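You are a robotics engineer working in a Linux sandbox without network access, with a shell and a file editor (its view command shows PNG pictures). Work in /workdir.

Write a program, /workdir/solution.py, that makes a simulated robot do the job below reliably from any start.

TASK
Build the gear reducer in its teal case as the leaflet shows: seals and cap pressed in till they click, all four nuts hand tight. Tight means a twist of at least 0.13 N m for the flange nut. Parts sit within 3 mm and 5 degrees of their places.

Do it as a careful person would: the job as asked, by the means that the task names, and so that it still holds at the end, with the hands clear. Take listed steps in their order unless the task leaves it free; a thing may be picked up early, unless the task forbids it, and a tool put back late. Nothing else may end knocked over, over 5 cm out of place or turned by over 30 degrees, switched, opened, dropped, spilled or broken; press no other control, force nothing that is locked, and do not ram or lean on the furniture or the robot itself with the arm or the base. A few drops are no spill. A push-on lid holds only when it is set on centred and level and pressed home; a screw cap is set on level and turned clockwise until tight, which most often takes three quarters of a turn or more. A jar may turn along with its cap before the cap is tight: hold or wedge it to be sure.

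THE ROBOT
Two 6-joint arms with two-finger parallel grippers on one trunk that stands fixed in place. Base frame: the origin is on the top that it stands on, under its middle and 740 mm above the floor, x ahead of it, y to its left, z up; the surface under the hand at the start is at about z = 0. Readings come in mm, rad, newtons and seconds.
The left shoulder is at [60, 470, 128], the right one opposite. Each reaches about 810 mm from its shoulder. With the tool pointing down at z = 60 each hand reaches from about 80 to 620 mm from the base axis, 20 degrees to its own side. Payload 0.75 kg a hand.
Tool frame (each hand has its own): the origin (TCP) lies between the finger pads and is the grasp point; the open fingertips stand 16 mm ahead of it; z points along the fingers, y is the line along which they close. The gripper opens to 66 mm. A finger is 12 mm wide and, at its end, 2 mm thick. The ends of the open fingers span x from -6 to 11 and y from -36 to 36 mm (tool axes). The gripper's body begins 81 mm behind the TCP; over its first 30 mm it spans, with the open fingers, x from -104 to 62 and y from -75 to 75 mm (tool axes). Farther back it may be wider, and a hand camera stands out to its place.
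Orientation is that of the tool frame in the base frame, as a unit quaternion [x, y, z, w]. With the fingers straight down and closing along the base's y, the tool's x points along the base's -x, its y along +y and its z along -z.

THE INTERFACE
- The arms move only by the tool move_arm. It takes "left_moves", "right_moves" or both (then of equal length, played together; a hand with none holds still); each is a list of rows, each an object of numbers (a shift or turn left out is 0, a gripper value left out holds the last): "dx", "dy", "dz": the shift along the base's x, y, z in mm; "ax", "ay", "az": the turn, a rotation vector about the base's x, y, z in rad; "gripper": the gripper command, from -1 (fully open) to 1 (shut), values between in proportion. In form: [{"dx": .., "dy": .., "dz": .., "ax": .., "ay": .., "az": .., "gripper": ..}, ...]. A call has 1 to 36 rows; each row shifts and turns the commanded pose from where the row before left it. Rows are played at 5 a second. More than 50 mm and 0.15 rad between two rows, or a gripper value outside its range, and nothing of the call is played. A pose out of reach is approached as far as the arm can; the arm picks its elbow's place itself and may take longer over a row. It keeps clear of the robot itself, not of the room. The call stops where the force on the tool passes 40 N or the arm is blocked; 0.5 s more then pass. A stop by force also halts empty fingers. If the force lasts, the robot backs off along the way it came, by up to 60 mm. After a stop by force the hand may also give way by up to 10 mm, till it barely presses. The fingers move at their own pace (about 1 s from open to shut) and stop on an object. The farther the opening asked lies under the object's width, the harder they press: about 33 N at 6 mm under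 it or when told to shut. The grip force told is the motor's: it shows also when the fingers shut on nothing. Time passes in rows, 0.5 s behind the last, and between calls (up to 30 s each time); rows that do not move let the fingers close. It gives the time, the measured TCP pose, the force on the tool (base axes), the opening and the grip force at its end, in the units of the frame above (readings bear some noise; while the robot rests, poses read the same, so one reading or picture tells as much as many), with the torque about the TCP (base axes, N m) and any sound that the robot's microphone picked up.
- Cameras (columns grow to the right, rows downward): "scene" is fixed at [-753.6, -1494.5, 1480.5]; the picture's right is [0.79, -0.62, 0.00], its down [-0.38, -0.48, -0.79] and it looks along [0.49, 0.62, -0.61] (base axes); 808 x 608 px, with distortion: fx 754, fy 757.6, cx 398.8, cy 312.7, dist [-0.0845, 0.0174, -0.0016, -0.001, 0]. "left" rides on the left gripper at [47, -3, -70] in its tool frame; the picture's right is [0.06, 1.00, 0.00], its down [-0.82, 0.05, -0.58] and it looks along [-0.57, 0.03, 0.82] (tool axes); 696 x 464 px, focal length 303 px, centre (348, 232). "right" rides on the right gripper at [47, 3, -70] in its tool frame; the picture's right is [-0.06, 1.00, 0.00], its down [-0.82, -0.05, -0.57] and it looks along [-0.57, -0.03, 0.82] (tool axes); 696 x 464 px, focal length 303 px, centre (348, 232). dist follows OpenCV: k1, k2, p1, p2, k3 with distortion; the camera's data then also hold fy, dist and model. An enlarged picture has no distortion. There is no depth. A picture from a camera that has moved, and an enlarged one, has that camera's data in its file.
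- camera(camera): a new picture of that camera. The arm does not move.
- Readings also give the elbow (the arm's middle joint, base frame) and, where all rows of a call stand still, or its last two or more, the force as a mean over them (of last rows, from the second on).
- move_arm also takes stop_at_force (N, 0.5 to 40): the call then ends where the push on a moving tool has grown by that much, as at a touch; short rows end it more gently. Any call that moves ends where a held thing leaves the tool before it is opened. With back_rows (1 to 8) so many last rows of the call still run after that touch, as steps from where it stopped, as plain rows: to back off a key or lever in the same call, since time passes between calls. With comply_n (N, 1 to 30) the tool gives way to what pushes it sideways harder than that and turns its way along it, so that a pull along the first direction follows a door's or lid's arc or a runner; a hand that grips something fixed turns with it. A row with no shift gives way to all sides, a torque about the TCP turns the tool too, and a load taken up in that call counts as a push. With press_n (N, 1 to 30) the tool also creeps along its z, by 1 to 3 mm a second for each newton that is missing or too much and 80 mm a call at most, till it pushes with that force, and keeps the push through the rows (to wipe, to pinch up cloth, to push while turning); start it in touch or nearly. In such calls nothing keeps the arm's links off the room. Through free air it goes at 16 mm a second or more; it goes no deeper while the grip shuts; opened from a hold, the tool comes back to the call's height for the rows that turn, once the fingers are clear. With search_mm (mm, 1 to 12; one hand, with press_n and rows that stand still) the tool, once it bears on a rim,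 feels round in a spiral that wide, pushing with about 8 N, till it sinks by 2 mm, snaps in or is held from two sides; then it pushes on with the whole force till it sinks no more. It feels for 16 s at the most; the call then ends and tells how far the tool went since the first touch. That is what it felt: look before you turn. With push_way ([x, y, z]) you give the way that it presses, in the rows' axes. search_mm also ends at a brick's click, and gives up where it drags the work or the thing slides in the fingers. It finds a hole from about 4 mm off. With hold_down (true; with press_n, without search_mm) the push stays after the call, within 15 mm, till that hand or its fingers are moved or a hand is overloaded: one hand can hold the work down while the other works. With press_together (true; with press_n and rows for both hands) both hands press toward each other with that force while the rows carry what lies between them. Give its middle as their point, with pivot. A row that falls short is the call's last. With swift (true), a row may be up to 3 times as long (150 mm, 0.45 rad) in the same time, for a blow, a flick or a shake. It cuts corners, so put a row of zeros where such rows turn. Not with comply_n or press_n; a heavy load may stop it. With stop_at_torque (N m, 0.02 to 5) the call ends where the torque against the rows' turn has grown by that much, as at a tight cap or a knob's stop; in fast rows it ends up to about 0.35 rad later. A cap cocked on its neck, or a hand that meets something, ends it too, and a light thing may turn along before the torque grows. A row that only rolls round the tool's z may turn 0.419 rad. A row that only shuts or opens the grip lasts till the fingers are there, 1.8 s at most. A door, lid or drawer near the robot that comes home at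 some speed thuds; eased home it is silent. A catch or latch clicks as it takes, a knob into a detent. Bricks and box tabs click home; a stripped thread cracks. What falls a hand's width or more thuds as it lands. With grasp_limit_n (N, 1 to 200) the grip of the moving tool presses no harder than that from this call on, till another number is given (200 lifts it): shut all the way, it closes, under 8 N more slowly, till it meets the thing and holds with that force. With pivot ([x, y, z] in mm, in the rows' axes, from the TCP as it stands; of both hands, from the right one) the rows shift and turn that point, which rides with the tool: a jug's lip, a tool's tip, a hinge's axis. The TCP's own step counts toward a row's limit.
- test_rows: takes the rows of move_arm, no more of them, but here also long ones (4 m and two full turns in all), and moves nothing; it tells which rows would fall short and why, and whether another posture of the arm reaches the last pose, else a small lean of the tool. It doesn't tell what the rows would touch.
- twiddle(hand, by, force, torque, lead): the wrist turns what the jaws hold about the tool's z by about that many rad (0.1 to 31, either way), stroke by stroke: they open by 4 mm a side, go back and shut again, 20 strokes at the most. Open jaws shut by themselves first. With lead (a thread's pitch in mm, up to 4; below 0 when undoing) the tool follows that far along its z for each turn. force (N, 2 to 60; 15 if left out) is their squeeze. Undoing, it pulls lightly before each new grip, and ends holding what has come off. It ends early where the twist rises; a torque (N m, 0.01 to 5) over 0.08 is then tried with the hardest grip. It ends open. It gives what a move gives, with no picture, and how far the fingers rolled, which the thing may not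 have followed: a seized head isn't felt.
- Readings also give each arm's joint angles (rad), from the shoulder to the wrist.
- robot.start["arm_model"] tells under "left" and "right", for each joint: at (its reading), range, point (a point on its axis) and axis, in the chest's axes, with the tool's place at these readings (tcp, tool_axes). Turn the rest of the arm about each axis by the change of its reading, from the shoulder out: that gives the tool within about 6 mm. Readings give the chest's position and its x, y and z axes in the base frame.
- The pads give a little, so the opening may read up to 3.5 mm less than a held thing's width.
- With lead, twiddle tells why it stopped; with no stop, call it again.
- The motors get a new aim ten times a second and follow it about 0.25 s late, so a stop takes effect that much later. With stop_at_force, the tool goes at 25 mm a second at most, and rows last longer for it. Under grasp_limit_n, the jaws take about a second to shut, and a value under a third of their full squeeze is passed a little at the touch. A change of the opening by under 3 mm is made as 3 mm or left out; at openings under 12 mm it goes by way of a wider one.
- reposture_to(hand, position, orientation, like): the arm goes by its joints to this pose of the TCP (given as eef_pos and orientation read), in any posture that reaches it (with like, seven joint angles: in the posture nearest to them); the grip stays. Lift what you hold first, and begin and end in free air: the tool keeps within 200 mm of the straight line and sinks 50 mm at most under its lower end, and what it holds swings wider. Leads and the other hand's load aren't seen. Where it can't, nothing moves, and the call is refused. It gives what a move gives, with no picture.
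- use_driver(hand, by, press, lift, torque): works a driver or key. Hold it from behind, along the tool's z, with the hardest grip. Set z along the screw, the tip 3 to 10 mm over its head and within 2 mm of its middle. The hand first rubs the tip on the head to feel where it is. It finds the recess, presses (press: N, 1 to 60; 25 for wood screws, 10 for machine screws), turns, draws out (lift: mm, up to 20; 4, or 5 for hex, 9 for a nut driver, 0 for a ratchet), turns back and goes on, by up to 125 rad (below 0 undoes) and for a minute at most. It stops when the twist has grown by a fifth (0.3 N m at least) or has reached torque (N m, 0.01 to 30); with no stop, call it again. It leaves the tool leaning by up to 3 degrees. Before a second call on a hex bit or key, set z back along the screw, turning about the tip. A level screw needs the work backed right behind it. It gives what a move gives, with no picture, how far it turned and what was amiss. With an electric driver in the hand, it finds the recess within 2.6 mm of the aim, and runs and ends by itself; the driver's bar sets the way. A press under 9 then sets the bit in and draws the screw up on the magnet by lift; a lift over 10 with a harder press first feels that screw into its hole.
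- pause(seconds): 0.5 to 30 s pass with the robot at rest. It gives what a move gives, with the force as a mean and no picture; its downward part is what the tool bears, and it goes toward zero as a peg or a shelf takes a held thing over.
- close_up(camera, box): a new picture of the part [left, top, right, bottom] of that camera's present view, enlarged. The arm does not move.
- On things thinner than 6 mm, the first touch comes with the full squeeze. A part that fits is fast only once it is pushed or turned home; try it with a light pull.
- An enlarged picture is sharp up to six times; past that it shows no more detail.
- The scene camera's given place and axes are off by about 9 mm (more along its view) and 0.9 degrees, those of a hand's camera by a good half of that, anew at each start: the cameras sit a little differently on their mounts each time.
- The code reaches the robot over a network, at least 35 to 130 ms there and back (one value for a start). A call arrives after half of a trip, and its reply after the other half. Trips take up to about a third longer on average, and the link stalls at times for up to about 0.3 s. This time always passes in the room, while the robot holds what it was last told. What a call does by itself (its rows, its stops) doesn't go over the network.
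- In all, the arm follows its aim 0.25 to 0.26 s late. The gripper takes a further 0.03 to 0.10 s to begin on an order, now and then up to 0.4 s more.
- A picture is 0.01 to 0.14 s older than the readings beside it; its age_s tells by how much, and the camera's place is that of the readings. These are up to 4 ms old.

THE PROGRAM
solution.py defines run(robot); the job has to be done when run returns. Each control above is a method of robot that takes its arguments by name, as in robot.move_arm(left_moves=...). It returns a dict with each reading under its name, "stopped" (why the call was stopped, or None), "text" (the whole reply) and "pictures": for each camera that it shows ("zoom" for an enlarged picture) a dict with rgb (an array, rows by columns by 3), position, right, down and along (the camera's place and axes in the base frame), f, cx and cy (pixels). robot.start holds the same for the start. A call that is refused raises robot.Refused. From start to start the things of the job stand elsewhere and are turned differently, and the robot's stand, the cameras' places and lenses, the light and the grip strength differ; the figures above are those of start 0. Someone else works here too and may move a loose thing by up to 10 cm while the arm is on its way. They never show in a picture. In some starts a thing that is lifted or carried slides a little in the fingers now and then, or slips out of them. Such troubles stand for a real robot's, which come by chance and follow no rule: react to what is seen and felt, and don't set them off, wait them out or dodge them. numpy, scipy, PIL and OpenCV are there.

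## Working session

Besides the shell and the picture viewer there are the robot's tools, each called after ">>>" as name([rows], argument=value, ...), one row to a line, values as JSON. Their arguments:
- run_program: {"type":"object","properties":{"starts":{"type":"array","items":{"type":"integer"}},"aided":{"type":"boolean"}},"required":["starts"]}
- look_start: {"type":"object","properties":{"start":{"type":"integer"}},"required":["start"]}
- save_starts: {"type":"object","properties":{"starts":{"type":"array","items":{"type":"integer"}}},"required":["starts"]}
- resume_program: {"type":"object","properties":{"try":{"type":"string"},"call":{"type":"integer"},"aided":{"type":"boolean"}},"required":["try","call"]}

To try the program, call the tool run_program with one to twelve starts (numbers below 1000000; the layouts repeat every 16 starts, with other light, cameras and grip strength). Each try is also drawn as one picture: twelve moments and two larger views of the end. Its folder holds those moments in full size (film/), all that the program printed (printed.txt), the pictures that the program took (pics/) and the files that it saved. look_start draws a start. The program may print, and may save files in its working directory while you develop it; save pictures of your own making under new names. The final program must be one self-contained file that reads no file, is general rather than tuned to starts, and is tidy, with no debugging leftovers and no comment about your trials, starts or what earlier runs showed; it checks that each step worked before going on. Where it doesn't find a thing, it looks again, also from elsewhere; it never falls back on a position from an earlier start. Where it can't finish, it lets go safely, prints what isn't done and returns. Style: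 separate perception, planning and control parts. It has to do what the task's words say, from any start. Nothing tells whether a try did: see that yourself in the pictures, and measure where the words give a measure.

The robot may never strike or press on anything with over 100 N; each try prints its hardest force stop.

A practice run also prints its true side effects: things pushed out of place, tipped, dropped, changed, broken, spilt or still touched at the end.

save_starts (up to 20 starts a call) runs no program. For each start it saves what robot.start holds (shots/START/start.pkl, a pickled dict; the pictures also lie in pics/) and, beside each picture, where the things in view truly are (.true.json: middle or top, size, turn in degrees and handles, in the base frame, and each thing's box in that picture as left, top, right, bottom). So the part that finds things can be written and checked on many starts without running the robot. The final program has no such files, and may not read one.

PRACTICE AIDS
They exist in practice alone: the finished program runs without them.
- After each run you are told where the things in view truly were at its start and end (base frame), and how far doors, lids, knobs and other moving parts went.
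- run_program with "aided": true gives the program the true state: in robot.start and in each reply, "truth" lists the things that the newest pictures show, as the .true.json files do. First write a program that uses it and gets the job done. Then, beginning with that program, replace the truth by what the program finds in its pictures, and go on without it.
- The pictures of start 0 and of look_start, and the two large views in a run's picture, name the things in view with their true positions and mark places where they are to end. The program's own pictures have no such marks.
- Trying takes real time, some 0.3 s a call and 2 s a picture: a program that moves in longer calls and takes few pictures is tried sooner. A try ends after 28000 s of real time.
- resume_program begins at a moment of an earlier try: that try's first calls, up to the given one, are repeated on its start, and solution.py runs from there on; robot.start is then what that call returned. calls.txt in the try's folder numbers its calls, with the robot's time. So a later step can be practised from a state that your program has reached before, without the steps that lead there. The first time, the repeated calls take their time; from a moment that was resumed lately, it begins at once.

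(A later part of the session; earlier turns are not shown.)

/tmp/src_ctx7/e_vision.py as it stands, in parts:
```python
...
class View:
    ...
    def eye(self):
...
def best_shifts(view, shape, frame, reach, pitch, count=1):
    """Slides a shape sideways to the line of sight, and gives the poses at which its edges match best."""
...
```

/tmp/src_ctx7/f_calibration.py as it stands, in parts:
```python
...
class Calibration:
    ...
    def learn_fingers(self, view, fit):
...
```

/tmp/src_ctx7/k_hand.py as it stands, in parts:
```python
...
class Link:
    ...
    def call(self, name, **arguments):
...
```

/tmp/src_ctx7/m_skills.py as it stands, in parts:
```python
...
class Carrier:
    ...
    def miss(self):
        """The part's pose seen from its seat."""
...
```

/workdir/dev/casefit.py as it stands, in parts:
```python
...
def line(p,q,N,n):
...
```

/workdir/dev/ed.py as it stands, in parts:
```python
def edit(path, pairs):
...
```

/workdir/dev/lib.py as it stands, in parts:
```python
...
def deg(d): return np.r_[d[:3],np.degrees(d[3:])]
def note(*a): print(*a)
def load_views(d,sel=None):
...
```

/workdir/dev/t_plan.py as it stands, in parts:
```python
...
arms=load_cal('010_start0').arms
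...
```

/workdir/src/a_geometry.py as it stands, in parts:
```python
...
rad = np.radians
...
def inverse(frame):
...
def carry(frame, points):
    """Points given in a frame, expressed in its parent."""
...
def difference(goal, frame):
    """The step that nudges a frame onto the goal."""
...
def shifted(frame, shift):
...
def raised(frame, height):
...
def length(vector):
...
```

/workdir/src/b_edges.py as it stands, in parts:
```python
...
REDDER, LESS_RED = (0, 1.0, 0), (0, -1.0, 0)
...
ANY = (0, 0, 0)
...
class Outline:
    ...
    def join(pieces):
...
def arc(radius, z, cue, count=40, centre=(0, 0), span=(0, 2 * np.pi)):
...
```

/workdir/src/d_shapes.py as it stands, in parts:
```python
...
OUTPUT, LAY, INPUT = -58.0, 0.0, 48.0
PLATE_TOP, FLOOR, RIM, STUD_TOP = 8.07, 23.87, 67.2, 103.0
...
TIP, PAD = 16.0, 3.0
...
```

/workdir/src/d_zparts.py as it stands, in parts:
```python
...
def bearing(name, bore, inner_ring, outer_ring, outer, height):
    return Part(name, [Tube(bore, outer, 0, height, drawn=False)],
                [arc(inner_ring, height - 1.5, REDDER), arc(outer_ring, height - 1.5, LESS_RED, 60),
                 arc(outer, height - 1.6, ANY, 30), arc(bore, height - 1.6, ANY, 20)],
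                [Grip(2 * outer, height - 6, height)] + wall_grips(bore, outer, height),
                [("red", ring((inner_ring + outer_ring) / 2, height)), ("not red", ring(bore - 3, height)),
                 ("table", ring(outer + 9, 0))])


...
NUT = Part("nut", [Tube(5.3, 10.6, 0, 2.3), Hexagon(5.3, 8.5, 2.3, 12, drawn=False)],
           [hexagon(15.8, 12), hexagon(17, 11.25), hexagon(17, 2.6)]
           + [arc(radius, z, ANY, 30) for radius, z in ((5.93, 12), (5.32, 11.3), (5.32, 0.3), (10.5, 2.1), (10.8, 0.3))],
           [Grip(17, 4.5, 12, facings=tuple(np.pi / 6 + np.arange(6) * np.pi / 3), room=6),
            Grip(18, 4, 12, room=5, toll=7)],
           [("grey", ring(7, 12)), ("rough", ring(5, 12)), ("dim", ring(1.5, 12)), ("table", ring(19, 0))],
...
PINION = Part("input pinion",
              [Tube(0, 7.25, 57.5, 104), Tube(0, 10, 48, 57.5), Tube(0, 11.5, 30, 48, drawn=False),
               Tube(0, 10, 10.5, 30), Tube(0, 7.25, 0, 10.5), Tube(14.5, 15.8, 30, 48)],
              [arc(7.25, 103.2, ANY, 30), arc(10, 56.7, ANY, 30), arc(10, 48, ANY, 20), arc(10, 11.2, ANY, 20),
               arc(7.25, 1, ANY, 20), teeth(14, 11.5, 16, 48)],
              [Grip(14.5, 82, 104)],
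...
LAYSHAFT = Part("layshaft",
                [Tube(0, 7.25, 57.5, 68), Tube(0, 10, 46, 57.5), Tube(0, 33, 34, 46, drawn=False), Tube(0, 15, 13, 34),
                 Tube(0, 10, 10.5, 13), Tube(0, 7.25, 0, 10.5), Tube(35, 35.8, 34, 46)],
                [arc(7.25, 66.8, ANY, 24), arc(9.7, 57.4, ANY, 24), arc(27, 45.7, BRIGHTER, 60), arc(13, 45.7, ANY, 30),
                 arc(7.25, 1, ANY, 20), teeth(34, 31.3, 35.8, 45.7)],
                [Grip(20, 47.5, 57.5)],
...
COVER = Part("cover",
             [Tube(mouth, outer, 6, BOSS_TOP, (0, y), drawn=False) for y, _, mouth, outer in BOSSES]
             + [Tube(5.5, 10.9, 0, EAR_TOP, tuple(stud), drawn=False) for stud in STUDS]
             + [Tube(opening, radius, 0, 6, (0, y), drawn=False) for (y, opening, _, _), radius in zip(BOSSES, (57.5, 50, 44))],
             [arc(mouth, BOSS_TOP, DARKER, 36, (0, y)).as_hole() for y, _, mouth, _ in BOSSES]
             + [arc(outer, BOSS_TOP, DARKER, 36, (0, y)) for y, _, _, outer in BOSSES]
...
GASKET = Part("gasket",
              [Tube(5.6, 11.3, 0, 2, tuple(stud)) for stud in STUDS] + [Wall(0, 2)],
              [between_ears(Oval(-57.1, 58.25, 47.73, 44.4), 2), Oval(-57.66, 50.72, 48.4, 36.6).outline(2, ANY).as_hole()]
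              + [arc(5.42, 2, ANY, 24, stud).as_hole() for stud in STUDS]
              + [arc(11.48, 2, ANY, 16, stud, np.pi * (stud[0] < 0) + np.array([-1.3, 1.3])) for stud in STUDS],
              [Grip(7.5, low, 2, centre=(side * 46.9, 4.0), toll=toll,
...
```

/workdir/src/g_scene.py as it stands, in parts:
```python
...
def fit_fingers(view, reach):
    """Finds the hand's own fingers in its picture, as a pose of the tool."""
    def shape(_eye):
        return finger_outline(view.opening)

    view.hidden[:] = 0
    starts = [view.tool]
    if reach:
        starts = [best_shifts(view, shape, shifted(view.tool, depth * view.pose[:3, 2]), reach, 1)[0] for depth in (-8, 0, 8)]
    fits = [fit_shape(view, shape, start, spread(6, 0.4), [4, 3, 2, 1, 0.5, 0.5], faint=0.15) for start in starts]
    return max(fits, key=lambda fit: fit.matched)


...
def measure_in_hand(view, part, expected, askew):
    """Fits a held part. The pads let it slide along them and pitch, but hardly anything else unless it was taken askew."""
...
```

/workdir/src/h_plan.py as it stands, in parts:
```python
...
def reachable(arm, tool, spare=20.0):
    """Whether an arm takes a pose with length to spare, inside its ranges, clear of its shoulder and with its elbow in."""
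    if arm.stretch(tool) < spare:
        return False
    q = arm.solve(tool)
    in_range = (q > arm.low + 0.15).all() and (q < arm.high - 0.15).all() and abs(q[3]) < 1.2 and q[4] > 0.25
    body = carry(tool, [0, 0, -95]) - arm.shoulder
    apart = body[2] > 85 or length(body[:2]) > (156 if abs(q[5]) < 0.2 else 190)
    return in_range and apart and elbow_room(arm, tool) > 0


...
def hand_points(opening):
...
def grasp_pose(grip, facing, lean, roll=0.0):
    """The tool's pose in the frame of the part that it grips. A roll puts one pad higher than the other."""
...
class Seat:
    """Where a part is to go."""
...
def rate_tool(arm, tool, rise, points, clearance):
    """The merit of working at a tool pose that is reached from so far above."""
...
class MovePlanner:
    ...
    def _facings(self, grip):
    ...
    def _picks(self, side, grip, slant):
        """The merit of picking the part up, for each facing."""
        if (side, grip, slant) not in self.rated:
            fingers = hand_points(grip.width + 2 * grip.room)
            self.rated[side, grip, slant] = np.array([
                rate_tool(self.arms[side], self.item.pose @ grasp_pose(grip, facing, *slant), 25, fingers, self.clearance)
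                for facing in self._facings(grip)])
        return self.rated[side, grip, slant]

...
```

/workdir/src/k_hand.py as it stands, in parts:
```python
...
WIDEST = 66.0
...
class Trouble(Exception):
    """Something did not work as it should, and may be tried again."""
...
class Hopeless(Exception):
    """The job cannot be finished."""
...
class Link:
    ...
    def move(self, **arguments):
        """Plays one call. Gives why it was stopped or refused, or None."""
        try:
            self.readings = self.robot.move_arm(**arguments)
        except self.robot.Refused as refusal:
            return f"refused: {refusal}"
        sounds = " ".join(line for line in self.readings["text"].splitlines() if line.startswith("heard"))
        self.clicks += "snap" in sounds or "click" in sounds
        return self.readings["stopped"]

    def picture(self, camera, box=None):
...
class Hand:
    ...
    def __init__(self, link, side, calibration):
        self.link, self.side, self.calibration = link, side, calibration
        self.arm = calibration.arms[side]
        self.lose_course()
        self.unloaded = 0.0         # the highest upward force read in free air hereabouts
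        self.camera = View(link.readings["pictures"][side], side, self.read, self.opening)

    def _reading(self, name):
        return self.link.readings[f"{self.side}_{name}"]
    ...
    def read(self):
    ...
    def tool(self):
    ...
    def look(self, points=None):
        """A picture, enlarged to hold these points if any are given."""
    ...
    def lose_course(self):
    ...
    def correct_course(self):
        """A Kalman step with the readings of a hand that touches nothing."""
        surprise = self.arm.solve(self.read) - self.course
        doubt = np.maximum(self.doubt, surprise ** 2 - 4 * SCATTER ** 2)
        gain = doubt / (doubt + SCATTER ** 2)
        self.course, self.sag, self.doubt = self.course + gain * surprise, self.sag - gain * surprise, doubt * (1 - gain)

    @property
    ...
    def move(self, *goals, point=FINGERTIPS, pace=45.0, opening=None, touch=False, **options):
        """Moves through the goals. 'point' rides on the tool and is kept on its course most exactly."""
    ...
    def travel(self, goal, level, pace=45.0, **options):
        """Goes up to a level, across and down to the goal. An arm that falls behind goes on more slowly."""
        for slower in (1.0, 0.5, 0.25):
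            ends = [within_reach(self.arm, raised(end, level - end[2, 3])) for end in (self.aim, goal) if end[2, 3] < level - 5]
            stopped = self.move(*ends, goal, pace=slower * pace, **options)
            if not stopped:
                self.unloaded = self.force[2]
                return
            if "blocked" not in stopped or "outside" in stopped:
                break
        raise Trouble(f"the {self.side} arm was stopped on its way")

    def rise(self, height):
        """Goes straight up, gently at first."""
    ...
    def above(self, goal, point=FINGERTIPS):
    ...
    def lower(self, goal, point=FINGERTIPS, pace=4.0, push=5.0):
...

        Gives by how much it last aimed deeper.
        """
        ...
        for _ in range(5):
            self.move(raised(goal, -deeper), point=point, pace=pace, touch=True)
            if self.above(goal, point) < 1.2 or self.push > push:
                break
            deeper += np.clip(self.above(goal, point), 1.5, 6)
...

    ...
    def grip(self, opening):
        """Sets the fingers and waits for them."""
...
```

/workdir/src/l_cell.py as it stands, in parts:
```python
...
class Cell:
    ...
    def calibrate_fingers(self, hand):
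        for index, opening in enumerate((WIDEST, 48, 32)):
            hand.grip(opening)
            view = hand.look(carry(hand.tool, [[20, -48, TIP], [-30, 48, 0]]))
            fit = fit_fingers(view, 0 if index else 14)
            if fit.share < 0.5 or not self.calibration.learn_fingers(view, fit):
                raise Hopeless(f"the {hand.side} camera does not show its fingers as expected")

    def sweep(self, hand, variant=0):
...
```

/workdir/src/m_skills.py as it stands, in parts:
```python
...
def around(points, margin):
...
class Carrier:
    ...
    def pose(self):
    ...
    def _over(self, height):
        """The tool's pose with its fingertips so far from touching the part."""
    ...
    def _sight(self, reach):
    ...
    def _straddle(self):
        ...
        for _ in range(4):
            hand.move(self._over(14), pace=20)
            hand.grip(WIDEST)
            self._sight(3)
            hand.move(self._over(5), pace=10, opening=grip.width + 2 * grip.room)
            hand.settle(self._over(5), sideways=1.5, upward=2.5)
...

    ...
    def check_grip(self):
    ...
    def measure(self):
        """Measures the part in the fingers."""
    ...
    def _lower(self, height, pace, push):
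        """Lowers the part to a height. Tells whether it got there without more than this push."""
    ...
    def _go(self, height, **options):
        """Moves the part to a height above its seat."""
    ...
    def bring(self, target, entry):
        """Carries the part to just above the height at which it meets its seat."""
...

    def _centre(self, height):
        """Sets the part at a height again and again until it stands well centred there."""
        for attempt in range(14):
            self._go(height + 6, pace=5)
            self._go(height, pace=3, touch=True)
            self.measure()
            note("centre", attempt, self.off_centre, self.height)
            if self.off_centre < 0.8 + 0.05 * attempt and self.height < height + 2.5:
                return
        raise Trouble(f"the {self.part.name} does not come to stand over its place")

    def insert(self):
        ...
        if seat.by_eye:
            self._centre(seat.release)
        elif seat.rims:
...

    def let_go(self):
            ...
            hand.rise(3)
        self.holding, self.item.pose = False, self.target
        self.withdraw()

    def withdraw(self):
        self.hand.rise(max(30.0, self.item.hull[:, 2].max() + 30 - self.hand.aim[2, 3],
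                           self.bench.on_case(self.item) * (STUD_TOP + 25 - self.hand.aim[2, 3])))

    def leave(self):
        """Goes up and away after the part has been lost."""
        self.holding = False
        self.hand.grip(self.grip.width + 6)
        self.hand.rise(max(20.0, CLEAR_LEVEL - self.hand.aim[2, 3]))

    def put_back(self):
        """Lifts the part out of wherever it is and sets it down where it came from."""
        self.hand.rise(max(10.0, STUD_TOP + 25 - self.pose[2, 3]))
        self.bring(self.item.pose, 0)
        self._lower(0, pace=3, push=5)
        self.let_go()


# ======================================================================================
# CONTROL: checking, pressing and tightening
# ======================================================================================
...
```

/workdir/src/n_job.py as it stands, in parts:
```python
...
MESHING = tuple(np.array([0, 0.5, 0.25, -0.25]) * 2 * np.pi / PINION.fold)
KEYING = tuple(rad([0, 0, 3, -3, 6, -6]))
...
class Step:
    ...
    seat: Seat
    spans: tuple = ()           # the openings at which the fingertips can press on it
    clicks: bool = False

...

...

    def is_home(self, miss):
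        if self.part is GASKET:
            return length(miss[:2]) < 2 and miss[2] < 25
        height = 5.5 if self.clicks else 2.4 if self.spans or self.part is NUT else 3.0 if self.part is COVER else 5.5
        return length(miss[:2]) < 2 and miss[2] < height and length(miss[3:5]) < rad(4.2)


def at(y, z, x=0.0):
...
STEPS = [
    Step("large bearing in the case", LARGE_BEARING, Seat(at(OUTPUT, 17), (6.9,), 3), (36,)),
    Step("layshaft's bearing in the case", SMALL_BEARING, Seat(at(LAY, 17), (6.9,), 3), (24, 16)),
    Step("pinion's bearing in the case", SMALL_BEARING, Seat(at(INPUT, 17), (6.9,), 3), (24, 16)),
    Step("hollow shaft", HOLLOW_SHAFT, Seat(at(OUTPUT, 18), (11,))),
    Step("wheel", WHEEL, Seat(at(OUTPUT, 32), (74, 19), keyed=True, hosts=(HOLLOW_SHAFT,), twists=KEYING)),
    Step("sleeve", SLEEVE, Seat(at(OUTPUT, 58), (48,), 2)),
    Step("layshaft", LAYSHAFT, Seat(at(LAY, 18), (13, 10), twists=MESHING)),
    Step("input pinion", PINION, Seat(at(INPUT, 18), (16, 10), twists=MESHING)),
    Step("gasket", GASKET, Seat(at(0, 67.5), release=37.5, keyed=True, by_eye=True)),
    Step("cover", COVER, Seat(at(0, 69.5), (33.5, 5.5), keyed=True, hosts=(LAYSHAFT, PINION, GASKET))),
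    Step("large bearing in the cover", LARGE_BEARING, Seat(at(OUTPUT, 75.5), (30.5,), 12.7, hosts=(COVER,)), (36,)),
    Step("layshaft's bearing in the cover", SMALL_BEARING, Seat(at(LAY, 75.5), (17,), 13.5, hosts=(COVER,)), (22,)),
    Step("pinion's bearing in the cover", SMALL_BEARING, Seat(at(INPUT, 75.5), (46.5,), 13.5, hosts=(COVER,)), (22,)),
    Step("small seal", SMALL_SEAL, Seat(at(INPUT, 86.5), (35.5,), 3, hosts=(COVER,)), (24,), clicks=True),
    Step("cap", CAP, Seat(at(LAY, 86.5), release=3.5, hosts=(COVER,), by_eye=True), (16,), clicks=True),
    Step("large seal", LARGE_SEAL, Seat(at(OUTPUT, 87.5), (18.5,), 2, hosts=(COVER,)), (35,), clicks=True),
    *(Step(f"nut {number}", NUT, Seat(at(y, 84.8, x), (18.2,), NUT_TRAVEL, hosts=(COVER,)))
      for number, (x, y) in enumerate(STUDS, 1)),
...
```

```bash
cd /workdir; cat > /tmp/e3.py <<'EOF'
exec(open('/workdir/dev/ed.py').read())
edit('/workdir/src/d_zparts.py', [
('''                [arc(inner_ring, height - 1.5, REDDER), arc(outer_ring, height - 1.5, LESS_RED, 60),
                 arc(outer, height - 1.6, ANY, 30), arc(bore, height - 1.6, ANY, 20)],
''','''                [arc(inner_ring, height - 1.3, REDDER), arc(outer_ring, height - 1.3, LESS_RED, 60),
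                 arc(outer, height - 1.3, ANY, 30), arc(bore, height - 1.3, ANY, 20)],
''')])
edit('/workdir/src/h_plan.py', [
('''length(body[:2]) > (156 if abs(q[5]) < 0.2 else 190)''','''length(body[:2]) > arm.keep_out + (0 if abs(q[5]) < 0.2 else 34)'''),
('''            fingers = hand_points(grip.width + 2 * grip.room)
            self.rated[side, grip, slant] = np.array([
                rate_tool(self.arms[side], self.item.pose @ grasp_pose(grip, facing, *slant), 25, fingers, self.clearance)
                for facing in self._facings(grip)])
''','''            arm, fingers = self.arms[side], hand_points(grip.width + 2 * grip.room)
            strain = 0.015 * self.item.part.heavy * max(0.0, length((self.item.place - arm.shoulder)[:2]) - 590) ** 2
            self.rated[side, grip, slant] = np.array([
                rate_tool(arm, self.item.pose @ grasp_pose(grip, facing, *slant), 25, fingers, self.clearance) - strain
                for facing in self._facings(grip)])
''')])
edit('/workdir/src/k_hand.py', [
('''        """Plays one call. Gives why it was stopped or refused, or None."""''','''        """Plays one call. Gives why it was stopped, refused or fell short, or None."""'''),
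('''        sounds = " ".join(line for line in self.readings["text"].splitlines() if line.startswith("heard"))
        self.clicks += "snap" in sounds or "click" in sounds
        return self.readings["stopped"]
''','''        lines = self.readings["text"].splitlines()
        self.clicks += any(line.startswith("heard") and ("snap" in line or "click" in line) for line in lines)
        return self.readings["stopped"] or next((line for line in lines if "out of reach" in line), None)
'''),
('''        self.course, self.sag, self.doubt = self.course + gain * surprise, self.sag - gain * surprise, doubt * (1 - gain)
''','''        self.course, self.doubt = self.course + gain * surprise, doubt * (1 - gain)
        self.sag = np.clip(self.sag - gain * surprise, -0.08, 0.08)
'''),
('''                self.lose_course()
                if "left the tool" in stopped:
''','''                self.lose_course()
                if "robot's body" in stopped:
                    self.arm.keep_out = min(self.arm.keep_out + 4, 192)
                if "left the tool" in stopped:
'''),
('''        for slower in (1.0, 0.5, 0.25):
''','''        for slower in (1.0, 0.5, 0.25, 0.1):
'''),
('''            if "blocked" not in stopped or "outside" in stopped:
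''','''            if "force" in stopped or "outside" in stopped:
'''),
('''            self.move(raised(goal, -deeper), point=point, pace=pace, touch=True)
            if self.above(goal, point) < 1.2 or self.push > push:
''','''            stopped = self.move(raised(goal, -deeper), point=point, pace=pace, touch=True)
            if stopped or self.above(goal, point) < 1.2 or self.push > push:
'''),
])
edit('/workdir/src/l_cell.py', [
('''        for index, opening in enumerate((WIDEST, 48, 32)):
            hand.grip(opening)
            view = hand.look(carry(hand.tool, [[20, -48, TIP], [-30, 48, 0]]))
            fit = fit_fingers(view, 0 if index else 14)
            if fit.share < 0.5 or not self.calibration.learn_fingers(view, fit):
                raise Hopeless(f"the {hand.side} camera does not show its fingers as expected")
''','''        """Learns how a camera sits on its hand from pictures of the fingers at three openings."""
        learned = 0
        for opening in (32, 48, WIDEST, 22, 40, 56):
            hand.grip(opening)
            view = hand.look(carry(hand.tool, [[20, -48, TIP], [-30, 48, 0]]))
            fit = fit_fingers(view, 4 if learned else 18)
            learned += fit.share > 0.62 and self.calibration.learn_fingers(view, fit)
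            note("fingers", hand.side, opening, round(fit.share, 2), learned, deg(difference(fit.pose, view.tool)))
            if learned == 3:
                return
        if not learned:
            raise Hopeless(f"the {hand.side} camera does not show its fingers as expected")
''')])
edit('/workdir/src/g_scene.py', [
('''    starts = [view.tool]
    if reach:
        starts = [best_shifts(view, shape, shifted(view.tool, depth * view.pose[:3, 2]), reach, 1)[0] for depth in (-8, 0, 8)]
''','''    starts = [best_shifts(view, shape, shifted(view.tool, depth * view.pose[:3, 2]), reach, 1)[0]
              for depth in np.linspace(-reach, reach, 1 + 2 * (reach // 4))]
''')])
edit('/workdir/src/m_skills.py', [
('''            hand.move(self._over(14), pace=20)
            hand.grip(WIDEST)
            self._sight(3)
''','''            if hand.move(self._over(14), pace=20):
                raise Trouble(f"the {hand.side} arm does not get to the {self.part.name}")
            hand.grip(WIDEST)
            self._sight(3)
'''),
('''    def _centre(self, height):
        """Sets the part at a height again and again until it stands well centred there."""
        for attempt in range(14):
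            self._go(height + 6, pace=5)
            self._go(height, pace=3, touch=True)
            self.measure()
            note("centre", attempt, self.off_centre, self.height)
            if self.off_centre < 0.8 + 0.05 * attempt and self.height < height + 2.5:
''','''    def _centre(self):
        """Sets the part at the height of its release again and again until it stands well centred there."""
        for attempt in range(14):
            self._go(self.release + 6, pace=5)
            self._go(self.release, pace=3, touch=True)
            self.measure()
            note("centre", attempt, self.off_centre, self.height)
            if self.off_centre < 0.8 + 0.05 * attempt and self.height < self.release + 2.5 + 0.15 * attempt:
'''),
('''            self._centre(seat.release)''','''            self._centre()'''),
('''        self.holding, self.item.pose = False, self.target
        self.withdraw()
''','''        self.holding, self.item.pose = False, self.target
        self.withdraw()
        if grip.aside:
            self._strip()

    def _strip(self):
        """A ring that has stayed on the finger in its bore is taken down again, and the finger is opened against its seat."""
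        for _ in range(3):
            view = self.hand.look(around(carry(self.pose, self.part.hull), 7))
            fit = measure_in_hand(view, self.part, self.pose, True)
            note("clings?", round(fit.share, 2))
            if fit.share < 0.55:
                return
            self.in_hand = inverse(view.tool) @ fit.pose
            self._go(self.seat.entry + 6, pace=8)
            self._lower(self.release, pace=3, push=8)
            self.hand.grip(self.hand.opening + 5)
            self.withdraw()
'''),
('''        self.hand.rise(max(10.0, STUD_TOP + 25 - self.pose[2, 3]))
        self.bring(self.item.pose, 0)
        self._lower(0, pace=3, push=5)
''','''        self.hand.rise(max(10.0, STUD_TOP + 25 - self.pose[2, 3]))
        try:
            self.bring(self.item.pose, 0)
        except Trouble:
            self.check_grip()
            self.target, self.offset = raised(self.pose, -self.pose[2, 3]), np.eye(4)
        self._lower(0, pace=3, push=5)
'''),
])
edit('/workdir/src/n_job.py', [
('''        height = 5.5 if self.clicks else 2.4 if self.spans or self.part is NUT else 3.0 if self.part is COVER else 5.5
        return length(miss[:2]) < 2 and miss[2] < height and length(miss[3:5]) < rad(4.2)
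''','''        return length(miss[:2]) < 2.2 and miss[2] < self.slack and length(miss[3:5]) < rad(4.2)
'''),
('''        if self.part is GASKET:
            return length(miss[:2]) < 2 and miss[2] < 25
''','''        if self.part is GASKET:
            return length(miss[:2]) < 2.2 and miss[2] < self.slack
'''),
('''    spans: tuple = ()           # the openings''','''    slack: float                # how far above its seat the part may seem to stand when it is home
    spans: tuple = ()           # the openings'''),
('''Seat(at(OUTPUT, 17), (6.9,), 3), (36,))''','''Seat(at(OUTPUT, 17), (6.9,), 3), 2.8, (36,))'''),
('''Seat(at(LAY, 17), (6.9,), 3), (24, 16))''','''Seat(at(LAY, 17), (6.9,), 3), 2.8, (24, 16))'''),
('''Seat(at(INPUT, 17), (6.9,), 3), (24, 16))''','''Seat(at(INPUT, 17), (6.9,), 3), 2.8, (24, 16))'''),
('''Seat(at(OUTPUT, 18), (11,)))''','''Seat(at(OUTPUT, 18), (11,)), 5.5)'''),
('''twists=KEYING))''','''twists=KEYING), 8)'''),
('''(48,), 2))''','''(48,), 2), 4)'''),
('''(13, 10), twists=MESHING))''','''(13, 10), twists=MESHING), 4)'''),
('''(16, 10), twists=MESHING))''','''(16, 10), twists=MESHING), 4.5)'''),
('''keyed=True, by_eye=True))''','''keyed=True, by_eye=True), 25)'''),
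('''hosts=(LAYSHAFT, PINION, GASKET)))''','''hosts=(LAYSHAFT, PINION, GASKET)), 3)'''),
('''12.7, hosts=(COVER,)), (36,))''','''12.7, hosts=(COVER,)), 3, (36,))'''),
('''(17,), 13.5, hosts=(COVER,)), (22,))''','''(17,), 13.5, hosts=(COVER,)), 2.8, (22,))'''),
('''(46.5,), 13.5, hosts=(COVER,)), (22,))''','''(46.5,), 13.5, hosts=(COVER,)), 2.8, (22,))'''),
('''hosts=(COVER,)), (24,), clicks''','''hosts=(COVER,)), 5.5, (24,), clicks'''),
('''by_eye=True), (16,), clicks''','''by_eye=True), 5.5, (16,), clicks'''),
('''hosts=(COVER,)), (35,), clicks''','''hosts=(COVER,)), 5.5, (35,), clicks'''),
('''NUT_TRAVEL, hosts=(COVER,)))''','''NUT_TRAVEL, hosts=(COVER,)), 2.6)'''),
])
EOF
python /tmp/e3.py; grep -h ">> stopped" runs/04[35]_*/notes.txt | sed 's/.*>> //; s/row [0-9]*//; s/[0-9.]\+ N/X N/g' | cut -c1-130 | sort | uniq -c | sort -rn | head; cat dev/t_plan.py | head -40; cat > /tmp/t.py <<'EOF'
exec(open('/workdir/dev/lib.py').read())
rng=np.random.default_rng(0); bad=0;n=0
for d in sorted(glob.glob('/workdir/runs/04[35]_*')):
    V=[v for v in load_views(d.split('/')[-1],lambda e:e['n']<33 and not e['wide'] and abs(e['opening']-32)<2)]
    for v in V:
        P=v.pose.copy(); out=[]
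        for k in range(3):
            v.pose=shifted(P,rng.normal(0,6.5,3)); t=time.time(); f=fit_fingers(v,18); n+=1
            err=length((f.pose[:3,3]-v.tool[:3,3])-(v.pose[:3,3]-P[:3,3]))
            if f.share<.8 or err>2.5: bad+=1; print(d[-7:],v.side,round(f.share,2),round(err,1),(v.pose-P)[:3,3])
print(bad,n,time.time()-t)
EOF
python /tmp/t.py
```

```text
     22 stopped in  (right hand): the torque grew by the amount asked; the commanded pose is now the measured one 
     19 stopped in  (right hand): the arm was blocked; the commanded pose is now the measured one 
     19 stopped in  (left hand): the torque grew by the amount asked; the commanded pose is now the measured one 
      3 stopped in  (right hand): the held thing left the tool; the commanded pose is now the measured one 
      2 stopped in  (right hand): the held thing left the tool; the commanded pose is now the measured one heard: thud
      1 stopped in  (right hand): the force on the tool passed its limit at X N (the readings are from after the stop); the commanded pose
      1 stopped in  (right hand): the arm was blocked (hand on something outside); the commanded pose is now the measured one 
      1 stopped in  (left hand): the held thing left the tool; the commanded pose is now the measured one 
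exec(open('/workdir/dev/lib.py').read())
PARTS = {v.name: v for v in list(globals().values()) if isinstance(v, Part)}
arms=load_cal('010_start0').arms
for s in sys.argv[1:]:
    D=pickle.load(open(f'/workdir/dev/bench_{s}.pkl','rb'))
    B=Bench(D['case'],[Item(PARTS[n],F) for n,F in D['fx']]); B.loose=[Item(PARTS[n],F) for n,F in D['loose']]; B.bare_spots=D['bare']
    print('==',s,B.case.place[:2].round()); out=[]
    for st in STEPS:
        frame=B.case.pose@st.seat.pose
        if st.part is WHEEL: frame[:3,:3]=turn(np.random.rand()*6.28*Z)
        seat=replace(st.seat,pose=frame,hosts=tuple(i for i in B.fitted if i.part in st.seat.hosts))
        items=[i for i in B.loose if i.part is st.part]
        for k in range(3):
            t=time.time(); h=plan_move(B,arms,items,seat); t=time.time()-t
            if h is None: out.append("!!NONE "+st.name+" %.0fs"%t); it=items[0] if items else Item(st.part,frame); B.loose+=[it]*(not items); break
            it=h.item
            tag='%s:%s%s l%d m%d'%(st.part.name[:9],h.side[0],'' if h.seat is seat else ' RELAY%s->%s'%(it.place[:2].round(),h.seat.pose[:2,3].round()),round(np.degrees(h.slant[0])),h.merit)+(' r%d'%np.degrees(h.slant[1]) if h.slant[1] else '')+(' toll%d'%h.grip.toll if h.grip.toll else '')+(' %.0fs'%t if t>3 else '')
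            if h.seat is not seat or abs(h.slant[0])>.4 or h.merit<20 or t>12: out.append(tag)
            if h.seat is seat: break
            it.pose=spun(h.seat.pose,h.set_down-h.taken); items=[it]
        B.loose.remove(it); it.pose=frame; B.fitted.append(it)
        if st.spans:
            p=plan_press(B,arms,it,st.spans)
            if p is None: out.append('!!NOPRESS '+st.name)
            elif np.pi-lean_of(p[1])>.2: out.append('press %s lean %d'%(st.name,np.degrees(np.pi-lean_of(p[1]))))
        if st.part is NUT and 0:
            p=plan_strokes(arms,it.place+7.5*Z); out.append('strokes %s'%(None if p is None else (p[0][0],round(np.degrees(p[1])),round(np.degrees(p[2]))),))
    print('; '.join(out),flush=True)
0 93 0.36931490898132324
```

```bash
cd /workdir; wc -l src/*; ls dev; ls runs | tail -15; cat dev/devtools.py; cat dev/b.sh dev/build.sh
```

```text
   124 src/a_geometry.py
   112 src/b_edges.py
    61 src/c_arm.py
    68 src/d_shapes.py
   404 src/d_zparts.py
   188 src/e_vision.py
    83 src/f_calibration.py
   174 src/g_scene.py
   164 src/g_survey.py
   269 src/h_plan.py
   273 src/k_hand.py
   113 src/l_cell.py
   443 src/m_skills.py
   216 src/n_job.py
  2692 total
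__pycache__
an_id.py
an_id2.py
an_id3.py
an_id4.py
an_play.py
an_play2.py
an_settle.py
an_step.py
an_step2.py
an_step3.py
b.sh
bench_16.pkl
bench_17.pkl
bench_18.pkl
bench_19.pkl
bench_20.pkl
bench_21.pkl
bench_22.pkl
bench_23.pkl
bench_24.pkl
bench_26.pkl
bench_27.pkl
bench_28.pkl
blib.py
build.sh
cal1.pkl
cal3.pkl
cal6.pkl
case_g.pkl
casefit.py
devtools.py
ed.py
err1.pkl
err1.py
err2.py
err3.pkl
err4.py
exp1.py
exp2.py
exp3.py
exp4.py
exp5.py
exp6.py
exp7.py
exp_body.py
exp_id.py
exp_nut.py
exp_parts.py
exp_pinch.py
exp_play.py
exp_reach.py
exp_settle.py
exp_step.py
lib.py
mont.py
n.sh
nutviews.pkl
rect.py
refine.py
resume.txt
show.py
showlog.py
t_bias.py
t_cal.py
t_case.py
t_chart.py
t_col.py
t_cover.py
t_crop.py
t_dbg.py
t_finger.py
t_gask.py
t_heavy.py
t_insp.py
t_key.py
t_key2.py
t_key3.py
t_lean.py
t_nut.py
t_nut2.py
t_nut3.py
t_nut4.py
t_plan.py
t_self.py
t_surv.py
t_wheel.py
t_wheel2.py
t_wheel3.py
t_wheel4.py
t_zerr.py
tri.py
truth.py
vis0.py
xlib.py
043_start25
043_start28
043_start29
044_start16
044_start22
045_start32
045_start33
045_start36
045_start39
045_start43
045_start44
045_start46
045_start47
046_start47
047_start47

# ---- development only
import pickle, time, sys, traceback, os
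np.set_printoptions(precision=2, suppress=True, linewidth=200)
DEV = dict(pics=0, tag='', cell=None, calls=0, t0=time.time(), T={})
PARTS = {v.name: v for v in list(globals().values()) if isinstance(v, Part)}
NAMES={'small ball bearing':SMALL_BEARING,'large ball bearing':LARGE_BEARING,'small oil seal':SMALL_SEAL,'large oil seal':LARGE_SEAL,'blind cap':CAP,'spacer sleeve':SLEEVE,'hollow output shaft':HOLLOW_SHAFT,'input pinion shaft':PINION,'layshaft gear':LAYSHAFT,'bronze output wheel':WHEEL,'green gasket':GASKET,'gear case cover':COVER,'flange nut':NUT}
def note(*words):
    if words == (None,): return
    cell = DEV['cell']
    with open('notes.txt', 'a') as f:
        print('%4.0f %4.0f c%d p%d' % (time.time() - DEV['t0'], cell.link.readings['clock'] if cell else 0, DEV['calls'], DEV['pics']), *words, file=f)
def deg(d): return np.r_[d[:3], np.degrees(d[3:])]
def thin(view):
    return dict(jpg=cv2.imencode('.jpg', view.rgb, [1, 97, cv2.IMWRITE_JPEG_SAMPLING_FACTOR, cv2.IMWRITE_JPEG_SAMPLING_FACTOR_444])[1], f=view.f, centre=view.centre, read=view.read, pose=view.pose, side=view.side, tool_read=view.tool_read, tool=view.tool, opening=view.opening)
_look, _init, _fit_shape = Hand._view, Cell.__init__, fit_shape
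def look(self, *a, **k):
    view = _look(self, *a, **k); view.number = DEV['pics']
    with open('views.pkl', 'ab') as f:
        pickle.dump(dict(thin(view), wide=view.rgb.shape[1] > 1000, n=DEV['pics'], tag=DEV['tag'], case=self.calibration.case(), state=self.calibration.state, truth=DEV.get('truth')), f)
    return view
def fit_shape(views, shape, *a, **k):
    fit = _fit_shape(views, shape, *a, **k)
    for view in views if isinstance(views, list) else [views]:
        if hasattr(view, 'number'):
            with open('fits.pkl', 'ab') as f:
                pickle.dump((view.number, getattr(shape, 'name', 'case'), fit.matched, fit.share, fit.pose, view.project(seen_outline(view, shape, fit.pose).points).astype(np.float32)), f)
    return fit
_move = Link.move
def call(self, **k):
    stopped = _move(self, **k); r = self.readings; DEV['calls'] += 1
    with open('replies.txt', 'a') as f:
        print('#%d' % DEV['calls'], {a: (len(b) if 'moves' in a else b) for a, b in k.items()}, '\n', '\n'.join(l for l in r['text'].split('\n') if not l.startswith('truth')), file=f)
    extra = [l for l in r['text'].split('\n') if l.strip() and not l.startswith(('clock', 'left_', 'right_', 'chest', 'left joints', 'right joints', 'truth', 'stops so far', 'stopped in'))]
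    if extra or stopped: note('  >>', stopped, ' | '.join(extra)[:400])
    DEV['now'] = r.get('truth')
    return stopped
def picture(self, camera, box=None):
    reply = self.robot.camera(camera=camera) if box is None else self.robot.close_up(camera=camera, box=box)
    DEV['calls'] += 1; DEV['pics'] += 1; DEV['now'] = DEV['truth'] = reply.get('truth')
    for t in DEV['truth'] or []: DEV['T'][(t['name'], tuple(t['centre']))] = t
    return reply["pictures"][camera if box is None else "zoom"]
def init(self, robot):
    _init(self, robot); DEV['cell'] = self
Hand._view, Link.move, Link.picture, Cell.__init__ = look, call, picture, init
def tell(part=None, within=110):
    near = DEV['cell'].case[:3, 3]
    if not DEV.get('now'): return
    note('TRUTH', '; '.join('%s %s t%s y%s z%s' % (t['name'], (np.array(t['centre'][:2]) - near[:2]).round(), t['tilt'], t['yaw'], t['foot_top_z']) for t in DEV['now'] or [] if (part is None or NAMES.get(t['name']) is part) and length(np.array(t['centre'][:2]) - near[:2]) < within))
class Saver(pickle.Pickler):
    def persistent_id(self, o):
        if isinstance(o, Part): return ('part', o.name)
        if isinstance(o, Link): return ('link',)
        if isinstance(o, Step): return ('step', [s.name for s in STEPS].index(o.name))
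        if isinstance(o, Grip): return next(('grip', p.name, i) for p in PARTS.values() for i, g in enumerate([*p.grips, *p.side_grips]) if g is o)
class Loader(pickle.Unpickler):
    def persistent_load(self, k): return self.link if k[0] == 'link' else STEPS[k[1]] if k[0] == 'step' else PARTS[k[1]] if k[0] == 'part' else [*PARTS[k[1]].grips, *PARTS[k[1]].side_grips][k[2]]
    def find_class(self, m, n): return globals()[n] if n in globals() and not m.startswith('numpy') else super().find_class(m, n)
def checkpoint(state, name=''):
    import types; m = types.ModuleType(__name__); m.__dict__.update(globals()); sys.modules[__name__] = m
    with open('ck_%d.pkl' % DEV['calls'], 'wb') as f: Saver(f).dump((state, DEV['cell'], DEV['calls'], DEV['pics'], DEV['cell'].link.readings['clock']))
    note('CHECKPOINT', name, DEV['calls'])
def restore(robot):
    if robot.start['clock'] < 0.5: return None
    with open(open('/workdir/dev/resume.txt').read().strip(), 'rb') as f:
        loader = Loader(f); loader.link = Link(robot); state, DEV['cell'], DEV['calls'], DEV['pics'], clock = loader.load()
    for h in DEV['cell'].hands.values(): h.__dict__.setdefault('sag', np.zeros(6))
    note('RESUMED', clock, robot.start['clock']); return state
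def begin(job):
    DEV['tag'] = job.todo[0].name; checkpoint(job, job.todo[0].name)
    if job.todo[0].name == STOP: raise Hopeless('dev stop')
STOP = None
def run(robot):
    job = restore(robot)
    if job is None: DEV['tag'] = 'round'; job = Job(robot)
    try: job.build()
    except (Trouble, Hopeless) as reason:
        note('GAVE UP', repr(reason)); print('Stopped:', reason, job.todo[0].name)
    except Exception:
        note('CRASH', traceback.format_exc()); print('crash', job.todo[0].name)
    else: note('BUILT'); print('built')
    pickle.dump((job.cell.calibration.state, job.cell.calibration.covariance, job.cell.calibration.rough_case), open('cal.pkl', 'wb'))
    job.stand_clear()
#!/bin/bash
# dev build: src + devtools + experiment
cd /workdir; dev/build.sh dev/devtools.py "$@" && python3 -m pyflakes solution.py 2>/dev/null | grep -v 'redefinition\|imported but' | head
#!/bin/bash
# usage: build.sh [extra files appended]
cd /workdir
cat src/*.py "$@" > solution.py
python3 -m py_compile solution.py && wc -l solution.py
```

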